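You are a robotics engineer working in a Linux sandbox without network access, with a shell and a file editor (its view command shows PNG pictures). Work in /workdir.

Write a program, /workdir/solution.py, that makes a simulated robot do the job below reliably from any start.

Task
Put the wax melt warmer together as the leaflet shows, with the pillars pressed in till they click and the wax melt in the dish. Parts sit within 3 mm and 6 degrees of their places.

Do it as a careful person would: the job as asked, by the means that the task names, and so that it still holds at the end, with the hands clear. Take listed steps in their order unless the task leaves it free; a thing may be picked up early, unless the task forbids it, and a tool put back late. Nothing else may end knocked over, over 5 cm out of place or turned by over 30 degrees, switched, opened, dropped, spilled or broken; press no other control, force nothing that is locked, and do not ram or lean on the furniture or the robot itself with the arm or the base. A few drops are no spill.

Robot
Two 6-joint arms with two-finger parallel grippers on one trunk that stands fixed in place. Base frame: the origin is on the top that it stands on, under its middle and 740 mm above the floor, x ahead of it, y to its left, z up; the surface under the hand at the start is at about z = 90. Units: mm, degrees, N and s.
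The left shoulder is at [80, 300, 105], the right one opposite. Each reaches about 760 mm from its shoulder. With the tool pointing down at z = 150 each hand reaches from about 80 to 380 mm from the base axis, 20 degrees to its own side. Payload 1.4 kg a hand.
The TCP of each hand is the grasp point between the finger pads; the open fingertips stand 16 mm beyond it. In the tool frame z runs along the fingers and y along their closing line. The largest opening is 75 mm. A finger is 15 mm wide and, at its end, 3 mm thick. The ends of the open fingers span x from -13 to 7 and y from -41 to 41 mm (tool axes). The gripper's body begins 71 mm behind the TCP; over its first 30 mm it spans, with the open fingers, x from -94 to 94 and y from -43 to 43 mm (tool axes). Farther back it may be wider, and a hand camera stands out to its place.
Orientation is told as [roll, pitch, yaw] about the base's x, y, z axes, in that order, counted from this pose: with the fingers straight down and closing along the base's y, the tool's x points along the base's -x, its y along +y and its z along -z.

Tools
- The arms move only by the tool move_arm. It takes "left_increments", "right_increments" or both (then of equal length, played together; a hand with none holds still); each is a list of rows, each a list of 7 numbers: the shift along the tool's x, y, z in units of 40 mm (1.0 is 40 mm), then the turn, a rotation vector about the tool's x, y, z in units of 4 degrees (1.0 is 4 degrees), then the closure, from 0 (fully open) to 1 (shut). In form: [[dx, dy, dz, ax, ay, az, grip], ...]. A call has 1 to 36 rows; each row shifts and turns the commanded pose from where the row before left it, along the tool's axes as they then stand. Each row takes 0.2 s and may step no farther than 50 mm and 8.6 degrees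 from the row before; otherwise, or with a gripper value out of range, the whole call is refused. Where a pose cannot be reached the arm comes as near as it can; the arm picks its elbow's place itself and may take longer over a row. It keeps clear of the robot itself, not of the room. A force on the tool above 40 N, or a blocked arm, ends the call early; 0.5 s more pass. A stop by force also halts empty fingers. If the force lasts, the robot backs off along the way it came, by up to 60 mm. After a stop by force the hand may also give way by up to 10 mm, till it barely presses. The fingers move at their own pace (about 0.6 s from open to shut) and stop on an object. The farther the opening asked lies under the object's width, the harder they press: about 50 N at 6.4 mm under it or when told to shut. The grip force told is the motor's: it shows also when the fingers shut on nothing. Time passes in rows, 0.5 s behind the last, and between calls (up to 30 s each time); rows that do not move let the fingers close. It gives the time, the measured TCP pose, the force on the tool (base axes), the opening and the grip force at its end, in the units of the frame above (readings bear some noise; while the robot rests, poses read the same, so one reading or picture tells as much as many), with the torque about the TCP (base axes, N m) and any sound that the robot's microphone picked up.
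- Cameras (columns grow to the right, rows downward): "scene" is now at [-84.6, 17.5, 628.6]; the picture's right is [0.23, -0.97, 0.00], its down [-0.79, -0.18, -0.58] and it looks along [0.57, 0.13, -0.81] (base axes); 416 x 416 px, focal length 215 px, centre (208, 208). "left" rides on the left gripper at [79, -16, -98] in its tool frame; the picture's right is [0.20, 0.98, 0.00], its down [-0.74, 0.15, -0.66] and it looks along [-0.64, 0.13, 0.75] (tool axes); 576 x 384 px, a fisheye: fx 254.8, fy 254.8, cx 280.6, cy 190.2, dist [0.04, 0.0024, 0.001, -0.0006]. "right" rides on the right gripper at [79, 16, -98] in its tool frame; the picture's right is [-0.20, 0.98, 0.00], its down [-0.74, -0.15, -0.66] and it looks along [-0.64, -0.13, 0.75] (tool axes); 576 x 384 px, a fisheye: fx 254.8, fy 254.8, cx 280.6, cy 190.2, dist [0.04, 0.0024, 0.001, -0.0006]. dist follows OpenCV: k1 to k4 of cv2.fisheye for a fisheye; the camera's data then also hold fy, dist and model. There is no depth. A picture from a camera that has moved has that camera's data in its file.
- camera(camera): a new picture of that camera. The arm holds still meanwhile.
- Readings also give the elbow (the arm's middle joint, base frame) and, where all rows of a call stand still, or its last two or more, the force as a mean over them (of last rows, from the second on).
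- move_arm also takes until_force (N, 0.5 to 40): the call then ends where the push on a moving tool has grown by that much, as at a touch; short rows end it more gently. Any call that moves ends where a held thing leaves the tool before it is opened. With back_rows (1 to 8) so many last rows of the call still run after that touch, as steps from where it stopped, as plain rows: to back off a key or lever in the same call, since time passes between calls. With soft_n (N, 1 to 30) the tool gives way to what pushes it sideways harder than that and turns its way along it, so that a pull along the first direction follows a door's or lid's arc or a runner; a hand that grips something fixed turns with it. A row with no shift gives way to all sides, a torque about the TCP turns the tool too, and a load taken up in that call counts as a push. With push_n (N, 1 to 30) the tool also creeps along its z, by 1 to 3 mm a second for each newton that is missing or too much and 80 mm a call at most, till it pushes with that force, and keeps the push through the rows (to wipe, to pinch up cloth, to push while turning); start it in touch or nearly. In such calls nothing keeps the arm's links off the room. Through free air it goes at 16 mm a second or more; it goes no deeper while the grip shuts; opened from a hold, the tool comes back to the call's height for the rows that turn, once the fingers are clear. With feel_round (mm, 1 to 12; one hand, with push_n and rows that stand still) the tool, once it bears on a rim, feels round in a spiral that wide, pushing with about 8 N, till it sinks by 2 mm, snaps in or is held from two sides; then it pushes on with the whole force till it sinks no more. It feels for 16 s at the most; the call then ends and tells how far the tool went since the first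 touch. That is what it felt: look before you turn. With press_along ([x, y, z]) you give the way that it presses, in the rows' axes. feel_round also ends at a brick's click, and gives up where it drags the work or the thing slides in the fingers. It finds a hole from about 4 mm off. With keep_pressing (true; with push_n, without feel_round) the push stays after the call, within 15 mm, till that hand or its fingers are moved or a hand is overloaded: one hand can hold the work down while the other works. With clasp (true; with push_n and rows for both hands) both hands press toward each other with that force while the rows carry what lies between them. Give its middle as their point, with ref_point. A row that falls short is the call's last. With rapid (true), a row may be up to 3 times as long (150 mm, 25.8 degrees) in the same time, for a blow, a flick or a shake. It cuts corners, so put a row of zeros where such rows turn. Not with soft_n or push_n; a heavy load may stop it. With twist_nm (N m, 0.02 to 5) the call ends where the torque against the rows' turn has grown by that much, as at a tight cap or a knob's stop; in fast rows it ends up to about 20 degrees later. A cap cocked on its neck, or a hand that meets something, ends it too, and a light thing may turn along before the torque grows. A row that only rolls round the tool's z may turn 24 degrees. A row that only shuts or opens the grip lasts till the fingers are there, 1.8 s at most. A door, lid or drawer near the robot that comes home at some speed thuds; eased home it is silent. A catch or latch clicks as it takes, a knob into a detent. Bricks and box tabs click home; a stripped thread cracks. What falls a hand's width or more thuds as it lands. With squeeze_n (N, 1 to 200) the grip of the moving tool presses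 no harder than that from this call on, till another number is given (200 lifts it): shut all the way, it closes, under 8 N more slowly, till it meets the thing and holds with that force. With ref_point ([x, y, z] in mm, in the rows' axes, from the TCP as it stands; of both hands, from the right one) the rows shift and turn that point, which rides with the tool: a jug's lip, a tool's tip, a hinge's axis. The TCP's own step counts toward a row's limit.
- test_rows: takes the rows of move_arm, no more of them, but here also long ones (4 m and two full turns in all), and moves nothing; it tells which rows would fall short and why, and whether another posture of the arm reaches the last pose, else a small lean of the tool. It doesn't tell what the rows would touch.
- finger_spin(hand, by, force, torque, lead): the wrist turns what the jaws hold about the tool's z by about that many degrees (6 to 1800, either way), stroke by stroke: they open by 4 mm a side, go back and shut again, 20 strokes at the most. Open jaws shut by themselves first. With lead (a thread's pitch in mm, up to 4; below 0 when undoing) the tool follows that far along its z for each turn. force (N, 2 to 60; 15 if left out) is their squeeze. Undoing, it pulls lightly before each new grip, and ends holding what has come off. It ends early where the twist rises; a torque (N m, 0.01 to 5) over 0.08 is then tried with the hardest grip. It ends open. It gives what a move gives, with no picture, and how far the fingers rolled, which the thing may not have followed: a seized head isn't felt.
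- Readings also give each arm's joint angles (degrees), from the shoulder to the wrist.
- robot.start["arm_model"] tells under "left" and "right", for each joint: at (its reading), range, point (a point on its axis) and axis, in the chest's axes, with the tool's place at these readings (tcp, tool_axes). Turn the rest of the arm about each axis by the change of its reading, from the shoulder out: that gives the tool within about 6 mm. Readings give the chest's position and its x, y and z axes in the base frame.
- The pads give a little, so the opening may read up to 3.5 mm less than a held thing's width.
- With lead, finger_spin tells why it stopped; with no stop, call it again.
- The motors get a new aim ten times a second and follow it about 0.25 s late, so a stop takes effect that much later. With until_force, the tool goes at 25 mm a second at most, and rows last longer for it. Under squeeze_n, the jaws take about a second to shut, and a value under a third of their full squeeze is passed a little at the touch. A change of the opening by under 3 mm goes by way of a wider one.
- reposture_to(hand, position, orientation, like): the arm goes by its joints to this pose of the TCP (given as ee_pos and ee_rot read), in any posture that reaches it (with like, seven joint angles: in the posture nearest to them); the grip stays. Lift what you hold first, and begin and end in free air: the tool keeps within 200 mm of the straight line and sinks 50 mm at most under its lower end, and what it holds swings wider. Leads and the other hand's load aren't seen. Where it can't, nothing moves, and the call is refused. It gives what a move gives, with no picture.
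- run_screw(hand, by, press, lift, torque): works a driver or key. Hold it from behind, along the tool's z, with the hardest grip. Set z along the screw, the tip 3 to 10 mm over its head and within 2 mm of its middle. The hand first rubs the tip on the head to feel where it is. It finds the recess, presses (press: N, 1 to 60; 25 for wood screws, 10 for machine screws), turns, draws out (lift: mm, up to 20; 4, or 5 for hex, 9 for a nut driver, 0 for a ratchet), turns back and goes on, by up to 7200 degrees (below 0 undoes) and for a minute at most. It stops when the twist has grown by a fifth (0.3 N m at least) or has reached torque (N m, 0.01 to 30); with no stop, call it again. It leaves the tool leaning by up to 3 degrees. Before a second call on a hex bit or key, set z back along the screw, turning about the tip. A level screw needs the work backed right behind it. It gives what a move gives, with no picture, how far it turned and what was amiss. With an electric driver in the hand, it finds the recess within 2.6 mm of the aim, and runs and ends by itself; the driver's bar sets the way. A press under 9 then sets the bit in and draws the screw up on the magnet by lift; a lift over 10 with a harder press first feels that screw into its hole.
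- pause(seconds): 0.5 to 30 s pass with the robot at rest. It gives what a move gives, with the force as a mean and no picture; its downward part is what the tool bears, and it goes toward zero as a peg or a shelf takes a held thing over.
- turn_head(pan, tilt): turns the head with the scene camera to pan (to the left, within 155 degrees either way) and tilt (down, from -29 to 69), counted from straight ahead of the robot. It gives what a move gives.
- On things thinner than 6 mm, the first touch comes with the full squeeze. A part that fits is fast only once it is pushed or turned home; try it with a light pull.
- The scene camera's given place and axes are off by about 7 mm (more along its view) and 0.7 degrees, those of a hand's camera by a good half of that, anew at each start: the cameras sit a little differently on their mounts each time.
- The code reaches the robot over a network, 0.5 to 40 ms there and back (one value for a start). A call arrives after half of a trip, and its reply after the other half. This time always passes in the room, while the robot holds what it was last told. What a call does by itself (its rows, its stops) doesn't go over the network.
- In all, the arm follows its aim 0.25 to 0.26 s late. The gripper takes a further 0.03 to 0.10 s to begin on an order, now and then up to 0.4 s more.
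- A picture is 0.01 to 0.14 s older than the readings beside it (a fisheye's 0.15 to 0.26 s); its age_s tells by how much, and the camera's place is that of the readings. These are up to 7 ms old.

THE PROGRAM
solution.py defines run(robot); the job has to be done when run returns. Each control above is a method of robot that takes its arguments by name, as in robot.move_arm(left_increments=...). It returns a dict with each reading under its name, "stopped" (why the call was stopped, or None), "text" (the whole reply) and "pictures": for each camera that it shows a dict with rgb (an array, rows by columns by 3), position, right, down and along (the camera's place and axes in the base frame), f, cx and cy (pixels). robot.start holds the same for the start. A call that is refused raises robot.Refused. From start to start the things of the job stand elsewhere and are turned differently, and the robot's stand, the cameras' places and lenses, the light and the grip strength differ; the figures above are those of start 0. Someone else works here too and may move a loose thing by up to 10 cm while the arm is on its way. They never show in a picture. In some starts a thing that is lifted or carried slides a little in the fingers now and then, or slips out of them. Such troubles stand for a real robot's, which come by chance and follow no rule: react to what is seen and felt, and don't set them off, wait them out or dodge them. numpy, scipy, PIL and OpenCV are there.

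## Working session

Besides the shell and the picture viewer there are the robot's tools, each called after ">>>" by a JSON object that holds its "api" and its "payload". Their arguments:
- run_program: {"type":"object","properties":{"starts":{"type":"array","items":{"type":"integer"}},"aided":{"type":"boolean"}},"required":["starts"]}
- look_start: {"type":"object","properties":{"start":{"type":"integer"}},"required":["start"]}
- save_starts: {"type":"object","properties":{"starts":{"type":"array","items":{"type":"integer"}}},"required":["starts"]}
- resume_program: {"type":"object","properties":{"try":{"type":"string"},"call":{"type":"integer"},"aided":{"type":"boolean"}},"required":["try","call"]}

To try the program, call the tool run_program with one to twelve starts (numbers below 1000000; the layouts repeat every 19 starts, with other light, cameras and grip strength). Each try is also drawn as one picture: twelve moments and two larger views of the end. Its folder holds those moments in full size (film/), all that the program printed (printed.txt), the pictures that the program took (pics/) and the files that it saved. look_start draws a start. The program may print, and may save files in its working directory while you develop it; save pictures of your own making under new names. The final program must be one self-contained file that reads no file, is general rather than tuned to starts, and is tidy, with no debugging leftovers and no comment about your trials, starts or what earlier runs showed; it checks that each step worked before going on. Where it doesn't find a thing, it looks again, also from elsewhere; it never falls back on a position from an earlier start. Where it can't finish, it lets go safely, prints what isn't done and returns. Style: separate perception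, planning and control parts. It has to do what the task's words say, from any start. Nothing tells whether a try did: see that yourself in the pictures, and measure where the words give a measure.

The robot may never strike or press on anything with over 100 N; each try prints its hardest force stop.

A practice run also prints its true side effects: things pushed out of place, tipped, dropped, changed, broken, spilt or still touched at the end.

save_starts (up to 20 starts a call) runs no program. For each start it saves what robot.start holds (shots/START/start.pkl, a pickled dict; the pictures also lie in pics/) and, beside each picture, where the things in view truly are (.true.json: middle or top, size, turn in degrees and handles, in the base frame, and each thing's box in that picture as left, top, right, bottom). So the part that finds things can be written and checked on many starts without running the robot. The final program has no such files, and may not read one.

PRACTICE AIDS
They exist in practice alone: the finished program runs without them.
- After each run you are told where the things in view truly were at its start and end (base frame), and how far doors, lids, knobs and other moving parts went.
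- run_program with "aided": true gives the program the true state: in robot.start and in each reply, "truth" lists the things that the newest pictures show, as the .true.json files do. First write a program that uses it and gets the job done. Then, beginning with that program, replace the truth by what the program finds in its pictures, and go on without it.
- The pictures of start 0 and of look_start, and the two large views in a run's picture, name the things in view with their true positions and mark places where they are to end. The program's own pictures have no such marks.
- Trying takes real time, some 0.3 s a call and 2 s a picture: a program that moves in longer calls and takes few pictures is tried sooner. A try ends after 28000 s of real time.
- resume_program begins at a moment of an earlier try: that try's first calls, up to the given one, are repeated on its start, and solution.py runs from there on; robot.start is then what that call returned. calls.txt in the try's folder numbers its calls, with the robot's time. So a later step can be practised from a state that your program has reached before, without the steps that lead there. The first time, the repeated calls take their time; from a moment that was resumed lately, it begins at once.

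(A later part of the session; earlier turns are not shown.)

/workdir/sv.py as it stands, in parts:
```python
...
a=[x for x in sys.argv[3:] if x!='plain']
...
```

>>> {"api": "run_program", "payload": {"starts": [19,29,100,101,102,103,104,105,106,107,108,109]}}

```text
start 19: the program ran to its end; ended at 1136 s after 527 calls; force stops 0; side effects: none; picture: runs/018_start19/film.png
truly, at the start (base frame, mm): slate base middle [151.0, 174.0, 11.0], turned -15.0 degrees; tealight middle [440.0, 365.0, 8.0], turned 94.0 degrees; dish ring middle [289.0, 40.0, 5.0], turned -89.0 degrees; melt dish middle [500.0, -48.0, 16.0], turned 100.0 degrees; wax melt middle [337.0, 184.0, 10.0], turned 149.0 degrees; brass pillar middle [501.0, 282.0, 60.0], turned -105.0 degrees; brass pillar middle [489.0, 238.0, 60.0], turned -105.0 degrees; brass pillar middle [478.0, 195.0, 60.0], turned -105.0 degrees; pillar rack middle [489.0, 238.0, 11.0], turned -105.0 degrees; warmer leaflet middle [672.0, 183.0, 133.0], turned -135.0 degrees; second window handle middle [555.0, -263.0, 487.0], turned to 0.0 degrees (shut 0.0, open 90.0)
truly, at the end (base frame, mm): slate base middle [151.0, 174.0, 11.0], turned -15.0 degrees; tealight middle [151.0, 174.0, 25.0], turned 58.0 degrees; dish ring middle [289.0, 40.0, 5.0], turned -89.0 degrees; melt dish middle [500.0, -48.0, 16.0], turned 100.0 degrees; wax melt middle [337.0, 184.0, 10.0], turned 149.0 degrees; brass pillar middle [110.0, 163.0, 60.0], turned -131.0 degrees; brass pillar middle [214.0, 281.0, 8.0], turned -101.0 degrees; brass pillar middle [182.0, 143.0, 60.0], turned -131.0 degrees
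truly, parts that move: second window handle turns from 0 (shut) to 90 (open) degrees: 0 at the start, 0 to 0 on the way, 0 at the end
Trouble: the brass pillar slipped out of the fingers.
Trouble: the brass pillar is not to be found.
Trouble: the brass pillar is not to be found.
Trouble: the brass pillar is not where it was.
Trouble: the brass pillar is not where it was.
Trouble: the brass pillar is not where it was.
Trouble: the brass pillar is not where it was.
Trouble: the brass pillar is not where it was.
Trouble: the brass pillar is not where it was.
Trouble: the brass pillar is not where it was.
Trouble: the brass pillar is not where it was.
Trouble: the brass pillar is not where it was.
Trouble: the brass pillar is not where it was.
Not put in place: brass pillar, dish ring, melt dish, wax melt.

start 29: the program ran to its end; ended at 549 s after 322 calls; force stops 0; side effects: none; picture: runs/018_start29/film.png
truly, at the start (base frame, mm): slate base middle [241.0, 165.0, 11.0], turned -47.0 degrees; tealight middle [364.0, 277.0, 8.0], turned 108.0 degrees; dish ring middle [84.0, -88.0, 5.0], turned 49.0 degrees; melt dish middle [413.0, -61.0, 16.0], turned -86.0 degrees; wax melt middle [242.0, 376.0, 10.0], turned -78.0 degrees; brass pillar middle [474.0, 154.0, 60.0], turned -124.0 degrees; brass pillar middle [449.0, 117.0, 60.0], turned -124.0 degrees; brass pillar middle [424.0, 80.0, 60.0], turned -124.0 degrees; pillar rack middle [449.0, 117.0, 11.0], turned -124.0 degrees; warmer leaflet middle [655.0, 88.0, 133.0], turned -139.0 degrees; second window handle middle [520.0, -299.0, 487.0], turned to 0.0 degrees (shut 0.0, open 90.0)
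truly, at the end (base frame, mm): slate base middle [242.0, 165.0, 11.0], turned -47.0 degrees; tealight middle [242.0, 165.0, 25.0], turned 76.0 degrees; dish ring middle [242.0, 165.0, 105.0], turned 73.0 degrees; melt dish middle [243.0, 165.0, 114.0], turned -137.0 degrees; wax melt middle [242.0, 165.0, 123.0], turned -130.0 degrees; brass pillar middle [200.0, 177.0, 60.0], turned -142.0 degrees; brass pillar middle [273.0, 195.0, 60.0], turned -125.0 degrees; brass pillar middle [252.0, 123.0, 60.0], turned -136.0 degrees; second window handle middle [520.0, -299.0, 487.0], turned to 0.0 degrees (shut 0.0, open 90.0)
truly, parts that move: second window handle turns from 0 (shut) to 90 (open) degrees: 0 at the start, 0 to 0 on the way, 0 at the end
Trouble: the wax melt slipped out of the fingers.
Trouble: the wax melt slipped out of the fingers.
The warmer is put together.

start 100: the program ran to its end; ended at 435 s after 277 calls; force stops 0; side effects: none; picture: runs/018_start100/film.png
truly, at the start (base frame, mm): slate base middle [341.0, 222.0, 11.0], turned 168.0 degrees; tealight middle [310.0, 80.0, 8.0], turned 16.0 degrees; dish ring middle [198.0, -22.0, 5.0], turned -115.0 degrees; melt dish middle [357.0, -100.0, 16.0], turned 53.0 degrees; wax melt middle [327.0, 411.0, 10.0], turned -146.0 degrees; brass pillar middle [550.0, 320.0, 60.0], turned -166.0 degrees; brass pillar middle [506.0, 309.0, 60.0], turned -166.0 degrees; brass pillar middle [463.0, 298.0, 60.0], turned -166.0 degrees; pillar rack middle [506.0, 309.0, 11.0], turned -166.0 degrees; warmer leaflet middle [660.0, 108.0, 133.0], turned -141.0 degrees; second window handle middle [590.0, -228.0, 487.0], turned to 0.0 degrees (shut 0.0, open 90.0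)
truly, at the end (base frame, mm): slate base middle [340.0, 222.0, 11.0], turned 168.0 degrees; tealight middle [340.0, 223.0, 25.0], turned 42.0 degrees; dish ring middle [341.0, 222.0, 105.0], turned -72.0 degrees; melt dish middle [341.0, 222.0, 114.0], turned 92.0 degrees; wax melt middle [341.0, 222.0, 123.0], turned 176.0 degrees; brass pillar middle [308.0, 251.0, 60.0], turned -179.0 degrees; brass pillar middle [332.0, 180.0, 60.0], turned 169.0 degrees
truly, parts that move: second window handle turns from 0 (shut) to 90 (open) degrees: 0 at the start, 0 to 0 on the way, 0 at the end
The warmer is put together.

start 101: the program ran to its end; ended at 1029 s after 489 calls; force stops 0; side effects: none; picture: runs/018_start101/film.png
truly, at the start (base frame, mm): slate base middle [506.0, -217.0, 11.0], turned 83.0 degrees; tealight middle [269.0, 335.0, 8.0], turned 54.0 degrees; dish ring middle [240.0, -50.0, 5.0], turned 96.0 degrees; melt dish middle [379.0, -81.0, 16.0], turned -122.0 degrees; wax melt middle [374.0, 395.0, 10.0], turned 94.0 degrees; brass pillar middle [378.0, 211.0, 60.0], turned -63.0 degrees; brass pillar middle [399.0, 171.0, 60.0], turned -63.0 degrees; brass pillar middle [419.0, 131.0, 60.0], turned -63.0 degrees; pillar rack middle [399.0, 171.0, 11.0], turned -63.0 degrees; warmer leaflet middle [617.0, 309.0, 133.0], turned -89.0 degrees
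truly, at the end (base frame, mm): slate base middle [506.0, -217.0, 11.0], turned 83.0 degrees; tealight middle [506.0, -217.0, 25.0], turned -91.0 degrees; dish ring middle [240.0, -50.0, 5.0], turned 96.0 degrees; melt dish middle [379.0, -81.0, 16.0], turned -122.0 degrees; wax melt middle [374.0, 395.0, 10.0], turned 94.0 degrees; brass pillar middle [523.0, -256.0, 60.0], turned -116.0 degrees; brass pillar middle [244.0, 145.0, 8.0], turned 172.0 degrees; brass pillar middle [532.0, -182.0, 60.0], turned -99.0 degrees; pillar rack middle [398.0, 171.0, 11.0], turned -62.0 degrees; warmer leaflet middle [617.0, 309.0, 133.0], turned -89.0 degrees
truly, parts that move: second window handle turns from 0 (shut) to 90 (open) degrees: 0 at the start, 0 to 0 on the way, 0 at the end
Trouble: the brass pillar slipped out of the fingers.
Trouble: the brass pillar is not to be found.
Trouble: the brass pillar is not to be found.
Trouble: the brass pillar is not to be found.
Trouble: the brass pillar is not to be found.
Trouble: the brass pillar is not to be found.
Trouble: the brass pillar is not to be found.
Trouble: the brass pillar is not to be found.
Trouble: the brass pillar is not to be found.
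Trouble: the brass pillar is not to be found.
Trouble: the brass pillar is not to be found.
Trouble: the brass pillar is not to be found.
Trouble: the brass pillar is not to be found.
Not put in place: brass pillar, dish ring, melt dish, wax melt.

start 102: the program did not end by itself; ended at 39 s after 28 calls; force stops 0; side effects: none; picture: runs/018_start102/film.png
truly, at the start (base frame, mm): slate base middle [328.0, 232.0, 11.0], turned 142.0 degrees; tealight middle [297.0, 380.0, 8.0], turned 55.0 degrees; dish ring middle [253.0, 109.0, 5.0], turned -131.0 degrees; melt dish middle [392.0, 6.0, 16.0], turned -92.0 degrees; wax melt middle [181.0, 444.0, 10.0], turned -96.0 degrees; brass pillar middle [561.0, 348.0, 60.0], turned -135.0 degrees; brass pillar middle [529.0, 316.0, 60.0], turned -135.0 degrees; brass pillar middle [497.0, 284.0, 60.0], turned -135.0 degrees; second window handle middle [555.0, -193.0, 487.0], turned to 0.0 degrees (shut 0.0, open 90.0); pillar rack middle [529.0, 316.0, 11.0], turned -135.0 degrees
truly, at the end (base frame, mm): slate base middle [328.0, 232.0, 11.0], turned 142.0 degrees; tealight middle [297.0, 380.0, 8.0], turned 55.0 degrees; dish ring middle [253.0, 109.0, 5.0], turned -131.0 degrees; melt dish middle [392.0, 6.0, 16.0], turned -92.0 degrees; wax melt middle [181.0, 444.0, 10.0], turned -96.0 degrees; brass pillar middle [561.0, 348.0, 60.0], turned -135.0 degrees; brass pillar middle [529.0, 316.0, 60.0], turned -135.0 degrees; brass pillar middle [497.0, 284.0, 60.0], turned -135.0 degrees; pillar rack middle [529.0, 316.0, 11.0], turned -135.0 degrees; warmer leaflet middle [666.0, 185.0, 133.0], turned -137.0 degrees; second window handle middle [555.0, -193.0, 487.0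], turned to 0.0 degrees (shut 0.0, open 90.0)
truly, parts that move: second window handle turns from 0 (shut) to 90 (open) degrees: 0 at the start, 0 to 0 on the way, 0 at the end

start 103: the program ran to its end; ended at 420 s after 251 calls; force stops 0; side effects: none; picture: runs/018_start103/film.png
truly, at the start (base frame, mm): slate base middle [378.0, 426.0, 11.0], turned 133.0 degrees; tealight middle [243.0, 180.0, 8.0], turned -80.0 degrees; dish ring middle [191.0, 22.0, 5.0], turned 170.0 degrees; melt dish middle [381.0, -64.0, 16.0], turned 176.0 degrees; wax melt middle [632.0, 328.0, 10.0], turned -138.0 degrees; brass pillar middle [394.0, 253.0, 60.0], turned -153.0 degrees; brass pillar middle [354.0, 232.0, 60.0], turned -153.0 degrees; brass pillar middle [314.0, 212.0, 60.0], turned -153.0 degrees; pillar rack middle [354.0, 232.0, 11.0], turned -153.0 degrees; warmer leaflet middle [635.0, 109.0, 133.0], turned -136.0 degrees; second window handle middle [555.0, -263.0, 487.0], turned to 0.0 degrees (shut 0.0, open 90.0)
truly, at the end (base frame, mm): slate base middle [378.0, 426.0, 11.0], turned 133.0 degrees; tealight middle [377.0, 426.0, 25.0], turned 51.0 degrees; dish ring middle [378.0, 426.0, 105.0], turned -107.0 degrees; melt dish middle [378.0, 426.0, 114.0], turned -113.0 degrees; wax melt middle [378.0, 426.0, 123.0], turned -117.0 degrees; brass pillar middle [346.0, 396.0, 60.0], turned -126.0 degrees; brass pillar middle [368.0, 468.0, 60.0], turned -127.0 degrees; pillar rack middle [354.0, 233.0, 11.0], turned -153.0 degrees
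truly, parts that move: second window handle turns from 0 (shut) to 90 (open) degrees: 0 at the start, 0 to 0 on the way, 0 at the end
The warmer is put together.

start 104: the program ran to its end; ended at 399 s after 240 calls; force stops 0; side effects: none; picture: runs/018_start104/film.png
truly, at the start (base frame, mm): slate base middle [351.0, 405.0, 11.0], turned -35.0 degrees; tealight middle [436.0, 139.0, 8.0], turned -100.0 degrees; dish ring middle [262.0, 215.0, 5.0], turned 66.0 degrees; melt dish middle [468.0, -55.0, 16.0], turned 57.0 degrees; wax melt middle [492.0, 177.0, 10.0], turned -139.0 degrees; brass pillar middle [560.0, 321.0, 60.0], turned -134.0 degrees; brass pillar middle [529.0, 289.0, 60.0], turned -134.0 degrees; brass pillar middle [498.0, 256.0, 60.0], turned -134.0 degrees; pillar rack middle [529.0, 289.0, 11.0], turned -134.0 degrees; warmer leaflet middle [714.0, 158.0, 133.0], turned -137.0 degrees; second window handle middle [590.0, -228.0, 487.0], turned to 0.0 degrees (shut 0.0, open 90.0)
truly, at the end (base frame, mm): slate base middle [351.0, 405.0, 11.0], turned -35.0 degrees; tealight middle [351.0, 406.0, 25.0], turned -57.0 degrees; dish ring middle [351.0, 405.0, 105.0], turned 85.0 degrees; melt dish middle [352.0, 406.0, 114.0], turned 119.0 degrees; wax melt middle [352.0, 407.0, 123.0], turned -102.0 degrees; brass pillar middle [308.0, 409.0, 60.0], turned -112.0 degrees; brass pillar middle [369.0, 366.0, 60.0], turned -150.0 degrees
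truly, parts that move: second window handle turns from 0 (shut) to 90 (open) degrees: 0 at the start, 0 to 0 on the way, 0 at the end
The warmer is put together.

start 105: the program ran to its end; ended at 1070 s after 551 calls; force stops 0; side effects: none; picture: runs/018_start105/film.png
truly, at the start (base frame, mm): slate base middle [241.0, 165.0, 11.0], turned -47.0 degrees; tealight middle [364.0, 277.0, 8.0], turned 108.0 degrees; dish ring middle [84.0, -88.0, 5.0], turned 49.0 degrees; melt dish middle [413.0, -61.0, 16.0], turned -86.0 degrees; wax melt middle [242.0, 376.0, 10.0], turned -78.0 degrees; brass pillar middle [474.0, 154.0, 60.0], turned -124.0 degrees; brass pillar middle [449.0, 117.0, 60.0], turned -124.0 degrees; brass pillar middle [424.0, 80.0, 60.0], turned -124.0 degrees; pillar rack middle [449.0, 117.0, 11.0], turned -124.0 degrees; warmer leaflet middle [655.0, 88.0, 133.0], turned -139.0 degrees; second window handle middle [520.0, -299.0, 487.0], turned to 0.0 degrees (shut 0.0, open 90.0)
truly, at the end (base frame, mm): slate base middle [241.0, 165.0, 11.0], turned -47.0 degrees; tealight middle [241.0, 165.0, 25.0], turned 76.0 degrees; dish ring middle [202.0, 70.0, 16.0], turned 89.0 degrees; melt dish middle [413.0, -61.0, 16.0], turned -86.0 degrees; wax melt middle [242.0, 376.0, 10.0], turned -78.0 degrees; brass pillar middle [200.0, 177.0, 60.0], turned -130.0 degrees; brass pillar middle [273.0, 195.0, 60.0], turned -126.0 degrees; brass pillar middle [251.0, 123.0, 60.0], turned -137.0 degrees; second window handle middle [520.0, -299.0, 487.0], turned to 0.0 degrees (shut 0.0, open 90.0)
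truly, parts that move: second window handle turns from 0 (shut) to 90 (open) degrees: 0 at the start, 0 to 0 on the way, 0 at the end
Trouble: the dish ring slipped out of the fingers.
Trouble: the dish ring is not where it was.
Trouble: the dish ring is not where it was.
Trouble: the dish ring is not where it was.
Trouble: the dish ring is not where it was.
Trouble: the dish ring is not where it was.
Trouble: the dish ring is not where it was.
Trouble: the dish ring is not where it was.
Trouble: the dish ring is not where it was.
Trouble: the dish ring is not where it was.
Trouble: the dish ring is not where it was.
Trouble: the dish ring is not where it was.
Trouble: the dish ring is not where it was.
Not put in place: dish ring, melt dish, wax melt.

start 106: the program ran to its end; ended at 451 s after 280 calls; force stops 0; side effects: none; picture: runs/018_start106/film.png
truly, at the start (base frame, mm): slate base middle [147.0, -37.0, 11.0], turned 9.0 degrees; tealight middle [301.0, 131.0, 8.0], turned -122.0 degrees; dish ring middle [334.0, -171.0, 5.0], turned 103.0 degrees; melt dish middle [424.0, -48.0, 16.0], turned 63.0 degrees; wax melt middle [230.0, 289.0, 10.0], turned -48.0 degrees; brass pillar middle [403.0, 254.0, 60.0], turned -91.0 degrees; brass pillar middle [402.0, 209.0, 60.0], turned -91.0 degrees; brass pillar middle [401.0, 164.0, 60.0], turned -91.0 degrees; pillar rack middle [402.0, 209.0, 11.0], turned -91.0 degrees; warmer leaflet middle [594.0, 269.0, 133.0], turned -94.0 degrees
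truly, at the end (base frame, mm): slate base middle [147.0, -37.0, 11.0], turned 9.0 degrees; dish ring middle [147.0, -37.0, 105.0], turned 128.0 degrees; melt dish middle [147.0, -37.0, 114.0], turned 99.0 degrees; wax melt middle [146.0, -36.0, 123.0], turned -165.0 degrees; brass pillar middle [113.0, -64.0, 60.0], turned -157.0 degrees; brass pillar middle [140.0, 5.0, 60.0], turned -143.0 degrees; pillar rack middle [402.0, 209.0, 11.0], turned -91.0 degrees; warmer leaflet middle [594.0, 269.0, 133.0], turned -94.0 degrees
The warmer is put together.

start 107: the program ran to its end; ended at 467 s after 295 calls; force stops 0; side effects: none; picture: runs/018_start107/film.png
truly, at the start (base frame, mm): slate base middle [308.0, 307.0, 11.0], turned -79.0 degrees; tealight middle [340.0, 156.0, 8.0], turned 37.0 degrees; dish ring middle [219.0, 97.0, 5.0], turned 22.0 degrees; melt dish middle [301.0, -53.0, 16.0], turned -88.0 degrees; brass pillar middle [562.0, 342.0, 60.0], turned -128.0 degrees; brass pillar middle [534.0, 307.0, 60.0], turned -128.0 degrees; brass pillar middle [506.0, 272.0, 60.0], turned -128.0 degrees; second window handle middle [555.0, -193.0, 487.0], turned to 0.0 degrees (shut 0.0, open 90.0)
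truly, at the end (base frame, mm): slate base middle [308.0, 307.0, 11.0], turned -79.0 degrees; tealight middle [307.0, 307.0, 25.0], turned 84.0 degrees; dish ring middle [308.0, 307.0, 105.0], turned 40.0 degrees; melt dish middle [307.0, 307.0, 114.0], turned -25.0 degrees; wax melt middle [308.0, 308.0, 123.0], turned 73.0 degrees; brass pillar middle [280.0, 340.0, 60.0], turned -123.0 degrees; brass pillar middle [293.0, 267.0, 60.0], turned -119.0 degrees
truly, parts that move: second window handle turns from 0 (shut) to 90 (open) degrees: 0 at the start, 0 to 0 on the way, 0 at the end
Trouble: the dish ring slipped out of the fingers.
The warmer is put together.

start 108: the program ran to its end; ended at 408 s after 259 calls; force stops 0; side effects: none; picture: runs/018_start108/film.png
truly, at the start (base frame, mm): slate base middle [271.0, 321.0, 11.0], turned -147.0 degrees; tealight middle [284.0, 81.0, 8.0], turned -176.0 degrees; dish ring middle [116.0, 86.0, 5.0], turned -145.0 degrees; melt dish middle [338.0, 6.0, 16.0], turned -63.0 degrees; wax melt middle [402.0, 372.0, 10.0], turned 66.0 degrees; brass pillar middle [475.0, 346.0, 60.0], turned -119.0 degrees; brass pillar middle [454.0, 306.0, 60.0], turned -119.0 degrees; brass pillar middle [432.0, 267.0, 60.0], turned -119.0 degrees; pillar rack middle [454.0, 306.0, 11.0], turned -119.0 degrees; warmer leaflet middle [640.0, 258.0, 133.0], turned -134.0 degrees; second window handle middle [555.0, -263.0, 487.0], turned to 0.0 degrees (shut 0.0, open 90.0)
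truly, at the end (base frame, mm): slate base middle [271.0, 321.0, 11.0], turned -147.0 degrees; tealight middle [271.0, 321.0, 25.0], turned -125.0 degrees; dish ring middle [271.0, 321.0, 105.0], turned -27.0 degrees; melt dish middle [271.0, 322.0, 114.0], turned -10.0 degrees; wax melt middle [271.0, 321.0, 123.0], turned 15.0 degrees; brass pillar middle [228.0, 319.0, 60.0], turned -88.0 degrees; brass pillar middle [294.0, 285.0, 60.0], turned -108.0 degrees; second window handle middle [555.0, -263.0, 487.0], turned to 0.0 degrees (shut 0.0, open 90.0); pillar rack middle [454.0, 306.0, 11.0], turned -119.0 degrees
truly, parts that move: second window handle turns from 0 (shut) to 90 (open) degrees: 0 at the start, 0 to 0 on the way, 0 at the end
The warmer is put together.

start 109: the program ran to its end; ended at 493 s after 325 calls; force stops 0; side effects: none; picture: runs/018_start109/film.png
truly, at the start (base frame, mm): slate base middle [504.0, 475.0, 11.0], turned 48.0 degrees; tealight middle [341.0, 378.0, 8.0], turned -16.0 degrees; dish ring middle [295.0, 99.0, 5.0], turned -58.0 degrees; melt dish middle [420.0, -15.0, 16.0], turned 6.0 degrees; wax melt middle [354.0, 240.0, 10.0], turned -155.0 degrees; brass pillar middle [464.0, 359.0, 60.0], turned -142.0 degrees; brass pillar middle [429.0, 331.0, 60.0], turned -142.0 degrees; brass pillar middle [394.0, 303.0, 60.0], turned -142.0 degrees; pillar rack middle [429.0, 331.0, 11.0], turned -142.0 degrees; warmer leaflet middle [628.0, 229.0, 133.0], turned -137.0 degrees; second window handle middle [555.0, -193.0, 487.0], turned to 0.0 degrees (shut 0.0, open 90.0)
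truly, at the end (base frame, mm): slate base middle [504.0, 475.0, 11.0], turned 48.0 degrees; tealight middle [505.0, 476.0, 25.0], turned -39.0 degrees; dish ring middle [504.0, 475.0, 105.0], turned 48.0 degrees; melt dish middle [504.0, 475.0, 114.0], turned 70.0 degrees; wax melt middle [505.0, 477.0, 123.0], turned -143.0 degrees; brass pillar middle [495.0, 433.0, 60.0], turned -133.0 degrees; brass pillar middle [473.0, 504.0, 60.0], turned -140.0 degrees; brass pillar middle [545.0, 488.0, 60.0], turned -121.0 degrees; pillar rack middle [429.0, 331.0, 11.0], turned -142.0 degrees; second window handle middle [555.0, -193.0, 487.0], turned to 0.0 degrees (shut 0.0, open 90.0)
truly, parts that move: second window handle turns from 0 (shut) to 90 (open) degrees: 0 at the start, 0 to 0 on the way, 0 at the end
The warmer is put together.
```

```bash
cd /workdir; ls runs/018_start102; cat runs/018_start102/printed.txt | tail -20; tail -20 runs/018_start102/dev.txt; tail -5 runs/018_start102/calls.txt; free -m
```

```text
calls.txt
dev.txt
film
film.png
pics
printed.txt
solution.py
    sight #7 slate base ok  sh 0.99 n 182 sur 0.9 [326.26 231.32  -2.02] yaw -97.9 tilt 0.2
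    sight #22 slate base ok  sh 0.99 n 174 sur 0.6 [326.15 231.4   -1.5 ] yaw -97.9 tilt 0.1
    search pillar rack [(0.6, [524.0, 314.0]), (0.28, [704.0, 380.0]), (0.22, [584.0, 398.0]), (0.21, [680.0, 548.0])]
    sight #13 pillar rack ok  sh 1.00 n 100 sur 0.5 [531.18 315.79  -0.17] yaw -133.9 tilt 0.1
    sight #10 pillar rack ok  sh 0.98 n 190 sur 0.9 [529.08 316.53   0.27] yaw -133.9 tilt 0.0
    sight #16 pillar rack no fit 
    sight #19 pillar rack ok  sh 1.00 n 203 sur 1.7 [529.89 317.1    0.09] yaw -134.0 tilt 0.1
    sight #25 pillar rack ok  sh 1.00 n 18 sur 0.9 [529.4  318.27   0.97] yaw -133.9 tilt 0.1
    sight #28 pillar rack ok  sh 0.63 n 109 sur 1.9 [529.14 316.33   0.81] yaw -134.5 tilt 0.1
    sight #7 pillar rack ok  sh 0.92 n 173 sur 1.2 [529.66 317.32  -3.43] yaw -134.1 tilt 0.1
    sight #22 pillar rack ok  sh 1.00 n 20 sur 0.3 [529.04 317.65   0.08] yaw -134.1 tilt 0.0
    search wax melt [(0.72, [179.0, 443.0])]
    sight #10 wax melt ok  sh 1.00 n 48 sur 0.5 [177.03 442.59   0.36] yaw -100.1 tilt 0.1
    sight #13 wax melt ok  sh 1.00 n 46 sur 0.6 [177.51 442.12  -0.07] yaw -100.1 tilt 0.1
    sight #16 wax melt ok  sh 1.00 n 19 sur 0.7 [177.69 441.76  -0.23] yaw -100.1 tilt 0.1
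    sight #19 wax melt BAD sh 0.00 n 0 sur 0.0 
    sight #25 wax melt ok  sh 1.00 n 18 sur 0.2 [177.71 442.46   0.07] yaw -100.1 tilt 0.0
    sight #28 wax melt BAD sh 0.00 n 0 sur 0.0 
    sight #7 wax melt no fit 
    sight #22 wax melt no fit 
24 34.9 s pause
25 34.9 s camera
26 37.6 s move_arm
27 38.6 s pause
28 38.7 s camera
               total        used        free      shared  buff/cache   available
Mem:            3984         341        3121          13         751        3643
Swap:              0           0           0
```

```bash
cd /workdir && for s in 19 101 105 107 29; do echo "#### $s"; grep -n -B14 "slipped out" runs/018_start$s/dev.txt | grep -v picture | cut -c1-210 | sed 's/  */ /g'; done
```

```text
#### 19
174- sight #95 pillar rack ok sh 0.98 n 158 sur 2.3 [480.89 243.15 0.5 ] yaw -103.6 tilt 0.1
175- how [-8. 10. 1.]
176-#96 move_arm left n=5 t=169.9 [486.9, 236.5, 104.4] F [2.4, -0.5, 2.0] w 40.1 0.1 
178- sight #98 pillar rack ok sh 0.93 n 166 sur 1.3 [481.2 243.31 0.12] yaw -103.5 tilt 0.1
179-#99 move_arm left n=2 t=172.8 [491.9, 236.2, 93.1] F [-2.9, 0.0, -0.8] w 40.1 0.0 
181- sight #101 pillar rack ok sh 0.94 n 167 sur 1.1 [481.01 243.63 0.1 ] yaw -103.4 tilt 0.1
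182-#102 move_arm left n=2 t=176.0 {'squeeze_n': 60.0} [491.8, 236.3, 92.6] F [2.9, 0.5, 1.1] w 14.1 50.7 
183-#103 move_arm left n=4 t=177.6 [492.9, 237.1, 112.7] F [-5.6, 0.9, -2.8] w 14.1 49.9 
185- held brass pillar ok sh 0.77 n 64 sur 1.2 [-0.48 0.02 0.36 -0.32 -0.03 0.06]
186-== put left brass pillar
187-#106 move_arm left n=28 t=184.5 [214.5, 209.5, 241.8] F [-0.4, 0.7, -0.5] w 0.0 38.5 stopped in row 18 (left hand): the held thing left the tool; the commanded pose is now the meas {'heard': 'thud'}
188:!! TROUBLE the brass pillar slipped out of the fingers
#### 101
231- sight #139 pillar rack ok sh 0.84 n 167 sur 1.2 [404.62 161.51 -0.14] yaw -64.0 tilt 0.1
232- how [53. 35. 1.]
233-#140 move_arm right n=5 t=223.1 [390.0, 170.7, 105.8] F [-3.6, -6.8, -2.4] w 40.0 0.1 
235- sight #142 pillar rack ok sh 0.81 n 142 sur 1.7 [404.69 161.32 0.23] yaw -63.8 tilt 0.1
236-#143 move_arm right n=2 t=226.5 [394.6, 178.0, 97.0] F [4.5, 5.1, 1.8] w 40.0 0.2 
238- sight #145 pillar rack ok sh 0.75 n 126 sur 1.3 [404.66 161.85 0.02] yaw -63.7 tilt 0.0
239-#146 move_arm right n=2 t=230.9 {'squeeze_n': 60.0} [393.7, 178.5, 96.1] F [0.0, 0.3, 0.2] w 14.0 51.9 
240-#147 move_arm right n=4 t=232.5 [391.6, 177.7, 117.0] F [-4.5, -6.1, -3.8] w 14.0 52.1 
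242- held brass pillar ok sh 0.78 n 63 sur 1.2 [-0.19 -0.14 0.6 0.14 -0.1 -0.1 ]
243-== put right brass pillar
244-#150 move_arm right n=31 t=240.1 [347.2, 113.9, 155.9] F [-2.7, -3.0, -1.5] w 0.0 40.7 stopped in row 7 (right hand): the held thing left the tool; the commanded pose is now the meas 
245:!! TROUBLE the brass pillar slipped out of the fingers
#### 105
255- sight #154 dish ring ok sh 0.91 n 125 sur 1.4 [ 92.83 -20.75 0.11] yaw 169.6 tilt 0.2
256- how [-54. 5. -1.]
257-#155 move_arm left n=5 t=233.5 [124.8, 3.2, 34.2] F [0.2, 0.2, 0.7] w 50.2 0.0 
259- sight #157 dish ring ok sh 0.89 n 117 sur 1.7 [ 92.24 -20.74 0.07] yaw 169.3 tilt 0.2
260-#158 move_arm left n=2 t=237.5 [125.3, 2.0, 21.9] F [0.1, -2.7, 0.6] w 50.2 0.1 
262- sight #160 dish ring ok sh 0.88 n 116 sur 1.2 [ 92.77 -20.99 0.18] yaw 169.4 tilt 0.1
263-#161 move_arm left n=2 t=241.8 {'squeeze_n': 45.0} [125.5, 2.1, 21.8] F [-0.8, 0.3, 0.1] w 31.2 42.7 
264-#162 move_arm left n=3 t=243.2 [126.0, 2.1, 36.2] F [0.6, 0.2, -3.2] w 31.2 43.4 
266- held dish ring ok sh 0.81 n 135 sur 0.9 [ 0.03 1.07 0.04 -0.18 0.13 -0.41]
267-== put left dish ring
268-#165 move_arm left n=21 t=254.0 [191.4, 150.2, 167.1] F [0.9, -1.3, 0.8] w 0.0 7.6 stopped in row 17 (left hand): the held thing left the tool; the commanded pose is now the meas {'heard': 'thud'}
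269:!! TROUBLE the dish ring slipped out of the fingers
#### 107
253-== take left dish ring dish ring
254-#153 move_arm left n=1 t=220.5 [274.6, 335.2, 131.7] F [0.8, 0.6, -0.1] w 49.9 0.0 
255-#154 move_arm left n=16 t=225.2 [218.1, 142.9, 60.7] F [-0.1, 0.2, 1.6] w 49.9 0.0 
257- sight #156 dish ring ok sh 0.98 n 147 sur 1.9 [224.53 95.77 0.2 ] yaw 141.3 tilt 0.2
258- how [-21. 15. -1.]
259-#157 move_arm left n=5 t=228.9 [227.3, 139.6, 28.3] F [-0.5, 0.1, 0.5] w 49.9 0.1 
261- sight #159 dish ring ok sh 0.98 n 143 sur 2.0 [225.49 96.46 0.41] yaw 141.5 tilt 0.2
262-#160 move_arm left n=2 t=232.2 [229.6, 138.6, 17.3] F [-0.2, -0.3, 0.5] w 49.9 0.0 
264- sight #162 dish ring ok sh 0.98 n 141 sur 1.8 [225.56 96.33 0.24] yaw 141.5 tilt 0.2
265-#163 move_arm left n=2 t=235.6 {'squeeze_n': 45.0} [229.1, 138.3, 16.9] F [0.4, -0.1, 0.1] w 30.9 44.9 
266-#164 move_arm left n=3 t=238.2 [229.6, 138.8, 32.6] F [-0.8, -0.4, 0.2] w 0.0 28.9 stopped in row 3 (left hand): the held thing left the tool; the commanded pose is now the measu 
267:!! TROUBLE the dish ring slipped out of the fingers
#### 29
335- sight #211 wax melt ok sh 1.00 n 47 sur 0.5 [242.73 374.95 -0.07] yaw -133.2 tilt 0.0
336- how [37. 10. 1.]
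337-#212 move_arm left n=5 t=346.9 [236.2, 375.1, 36.1] F [0.7, -0.7, 0.4] w 51.9 0.0 
339- sight #214 wax melt ok sh 1.00 n 48 sur 0.8 [242.59 375.33 -0.21] yaw -133.2 tilt 0.0
340-#215 move_arm left n=2 t=350.8 [236.3, 376.2, 24.5] F [0.2, -0.6, -0.1] w 51.9 0.1 
342- sight #217 wax melt ok sh 1.00 n 48 sur 0.8 [242.61 375.38 -0.28] yaw -133.2 tilt 0.0
343-#218 move_arm left n=2 t=356.1 {'squeeze_n': 12.0} [235.9, 375.9, 23.8] F [0.8, 0.2, 0.1] w 28.0 14.4 
344-#219 move_arm left n=3 t=357.6 [237.1, 376.3, 39.6] F [0.4, 0.4, -2.0] w 28.0 13.6 
346- held wax melt ok sh 0.92 n 44 sur 1.3 [-0.64 0.04 -0.07 0.08 -0.75 -0.02]
347-== put left wax melt
348-#222 move_arm left n=25 t=365.8 [247.7, 350.6, 200.3] F [-0.2, -0.3, 0.2] w 6.0 0.0 stopped in row 12 (left hand): the held thing left the tool; the commanded pose is now the meas {'heard': 'thud'}
349:!! TROUBLE the wax melt slipped out of the fingers
--
402- sight #252 wax melt ok sh 1.00 n 48 sur 0.4 [253.3 380.22 -0.19] yaw -133.4 tilt 0.0
403- how [23. 10. 1.]
404-#253 move_arm left n=5 t=431.8 [246.2, 380.9, 36.3] F [-2.3, -1.1, 0.4] w 52.0 0.1 
406- sight #255 wax melt ok sh 1.00 n 48 sur 0.8 [253.82 380.32 -0.15] yaw -133.4 tilt 0.0
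407-#256 move_arm left n=2 t=434.7 [248.7, 381.3, 24.4] F [-0.1, -0.2, 1.3] w 52.0 0.0 
409- sight #258 wax melt ok sh 1.00 n 48 sur 0.7 [253.63 380.05 -0.29] yaw -133.4 tilt 0.0
410-#259 move_arm left n=2 t=439.9 {'squeeze_n': 12.0} [247.9, 381.5, 24.3] F [0.4, -0.4, 0.5] w 28.0 12.7 
411-#260 move_arm left n=3 t=441.2 [248.6, 381.3, 39.6] F [0.5, 0.4, -1.3] w 28.0 11.9 
413- held wax melt ok sh 0.94 n 45 sur 1.2 [-0.57 0.03 0.07 0.11 -0.65 -0.02]
414-== put left wax melt
415-#263 move_arm left n=22 t=447.7 [254.1, 254.0, 199.5] F [0.0, -1.4, 0.6] w 10.6 0.0 stopped in row 18 (left hand): the held thing left the tool; the commanded pose is now the meas {'heard': 'thud'}
416:!! TROUBLE the wax melt slipped out of the fingers
```

View /workdir/runs/018_start105/film.png

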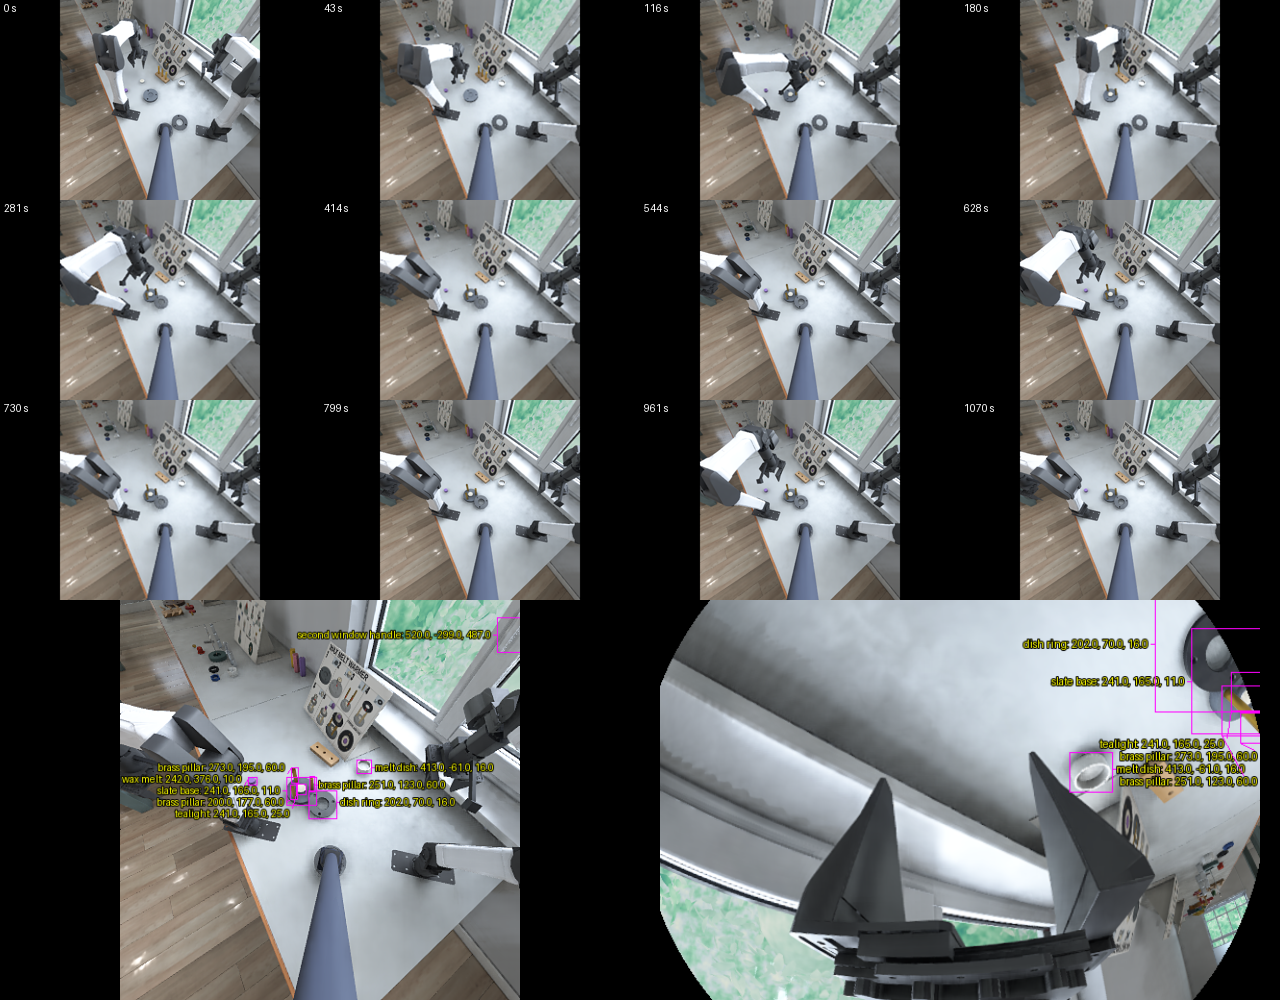

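```bash
cd /workdir && grep -n "picture" runs/018_start19/dev.txt | sed -n 28,60p | tr '\n' ' '; echo; grep picture runs/018_start105/dev.txt | sed -n 45,70p | tr '\n' ' '; rm -f v/sv.png; python3 sv.py 19 116,119,122,125 plain
```

```text
177:#98 picture left 180:#101 picture left 184:#105 picture left 193:#111 picture scene 195:#114 picture left 197:#117 picture left 199:#120 picture left 201:#123 picture left 203:#126 picture scene 205:#129 picture right 207:#132 picture right 256:#136 picture left 260:#139 picture left 263:#142 picture left 267:#146 picture left 271:#149 picture left 276:#152 picture left 284:#159 picture left 294:#165 picture scene 296:#168 picture left 298:#171 picture left 300:#174 picture left 302:#177 picture left 304:#180 picture scene 306:#183 picture right 308:#186 picture right 365:#190 picture scene 367:#193 picture left 369:#196 picture left 371:#199 picture left 373:#202 picture left 375:#205 picture scene 377:#208 picture right 
#160 picture left #164 picture left #170 picture scene #173 picture left #176 picture left #179 picture left #182 picture left #185 picture scene #188 picture right #191 picture right #195 picture left #202 picture scene #205 picture left #208 picture left #211 picture left #214 picture left #217 picture scene #220 picture right #223 picture right #227 picture left #234 picture scene #237 picture left #240 picture left #243 picture left #246 picture left #249 picture scene Traceback (most recent call last):
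  File "/workdir/sv.py", line 12, in <module>
    pics=L['calls'][n][2]['pictures'];p=list(pics.values())[0]
                                        ~~~~~~~~~~~~~~~~~~~^^^
IndexError: list index out of range
```

```bash
cd /workdir && rm -f v/sv.png; python3 sv.py 19 114,117,120,123 plain
```

```text
(768, 1152, 3)
```

View /workdir/v/sv.png

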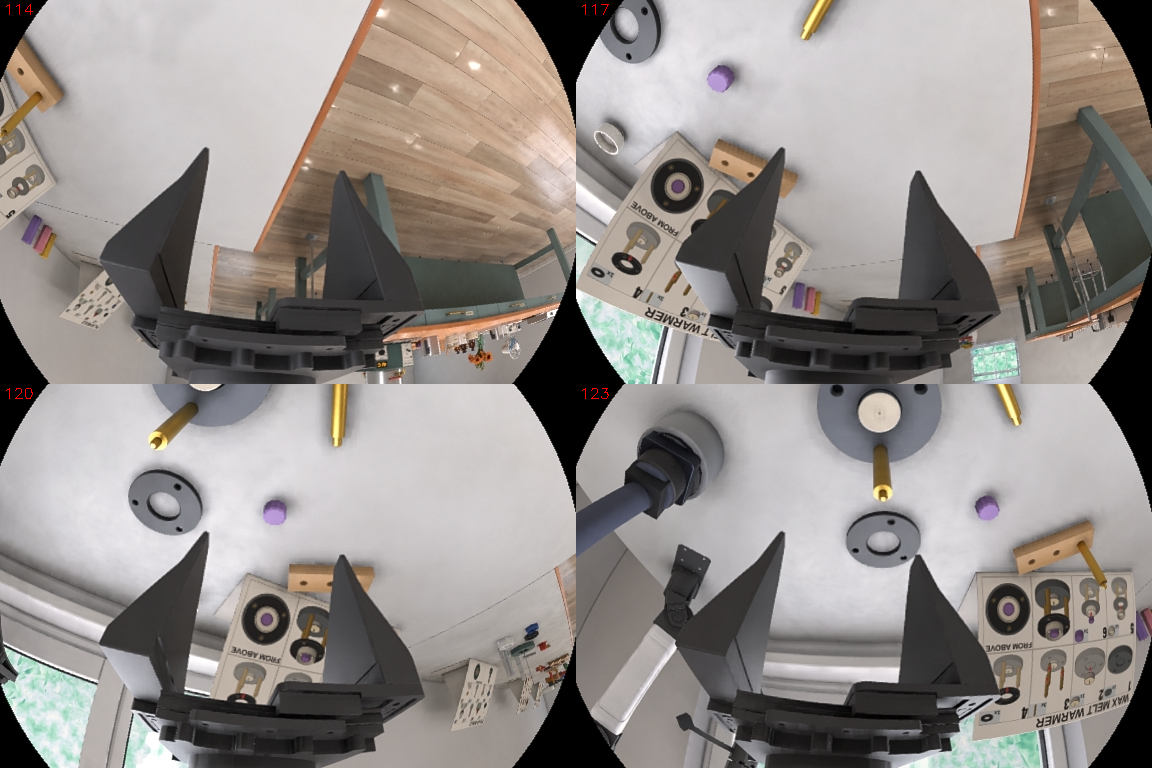

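```bash
cd /workdir && grep "picture" runs/018_start101/dev.txt | sed -n 44,75p | tr '\n' ' '; rm -f v/sv.png; python3 sv.py 101 161,164,167,173,176 plain
```

```text
#160 picture left #163 picture left #166 picture left #169 picture left #172 picture scene #175 picture right #178 picture right #183 picture right #186 picture right #189 picture right #193 picture right #196 picture right #199 picture right #204 picture right #211 picture right #217 picture scene #220 picture left #223 picture left #226 picture left #229 picture left #232 picture scene #235 picture right #238 picture right #242 picture scene #245 picture left #248 picture left #251 picture left #254 picture left #257 picture scene #260 picture right #263 picture right #267 picture scene Traceback (most recent call last):
  File "/workdir/sv.py", line 12, in <module>
    pics=L['calls'][n][2]['pictures'];p=list(pics.values())[0]
                                        ~~~~~~~~~~~~~~~~~~~^^^
IndexError: list index out of range
```

```bash
cd /workdir && rm -f v/sv.png; python3 sv.py 101 163,166,169,172,175,178 plain
```

```text
(1152, 1152, 3)
```

View /workdir/v/sv.png

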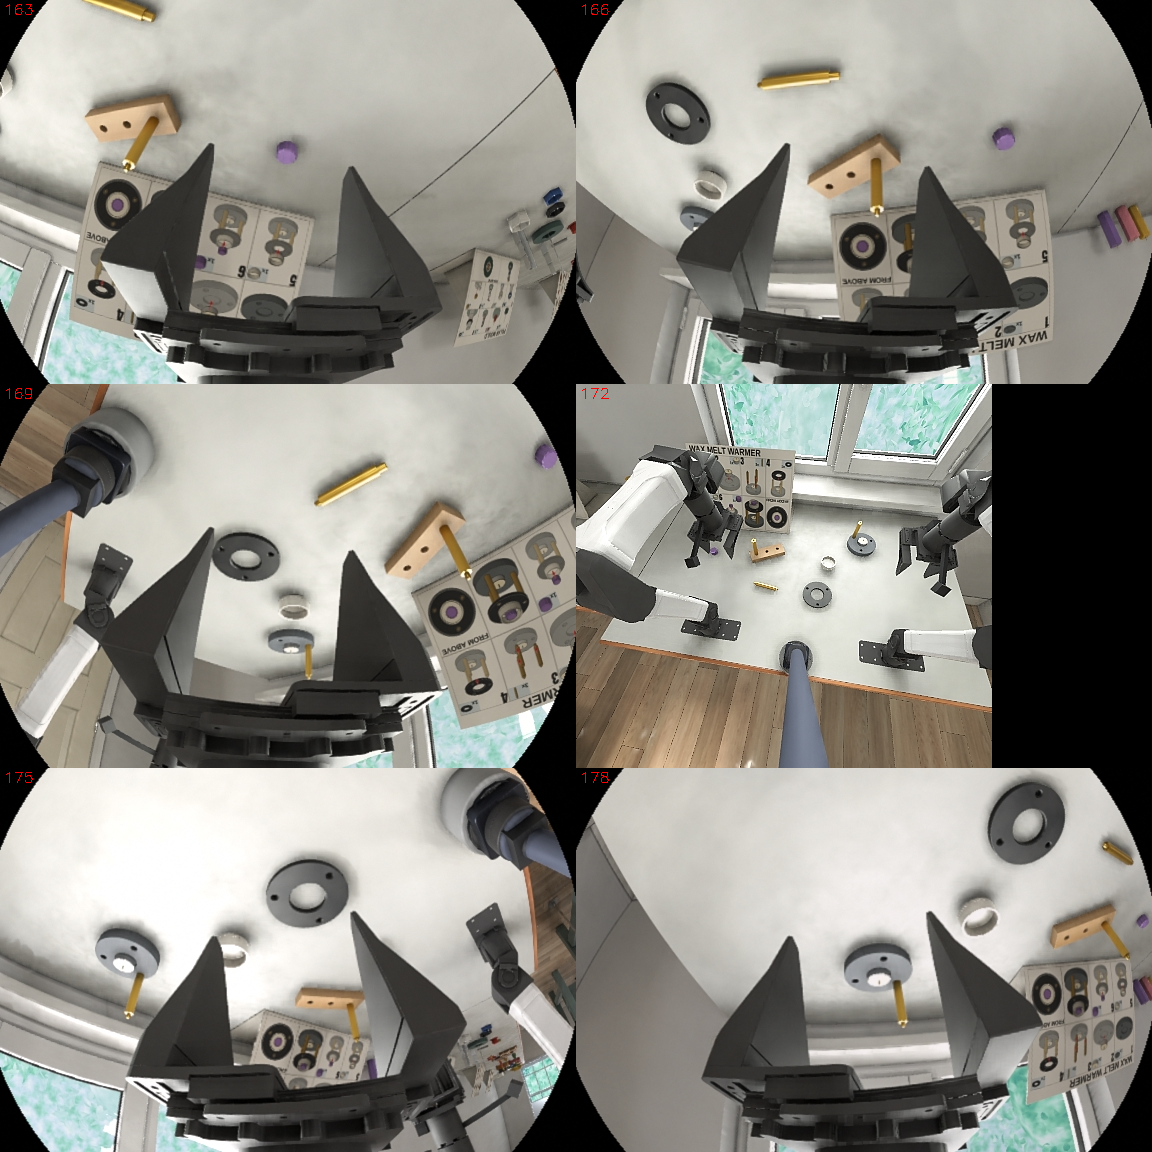

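```bash
cd /workdir && rm -f v/sv.png; python3 sv.py 101 166 224 80 110 50 10 plain; cp v/sv.png v/a.png; python3 sv.py 101 169 350 100 110 60 10 plain; python3 -c "
import cv2,numpy as np
cv2.imwrite('v/sv.png',np.vstack([cv2.imread('v/a.png'),cv2.imread('v/sv.png')]))"
```

```text
(500, 1100, 3)
(600, 1100, 3)
```

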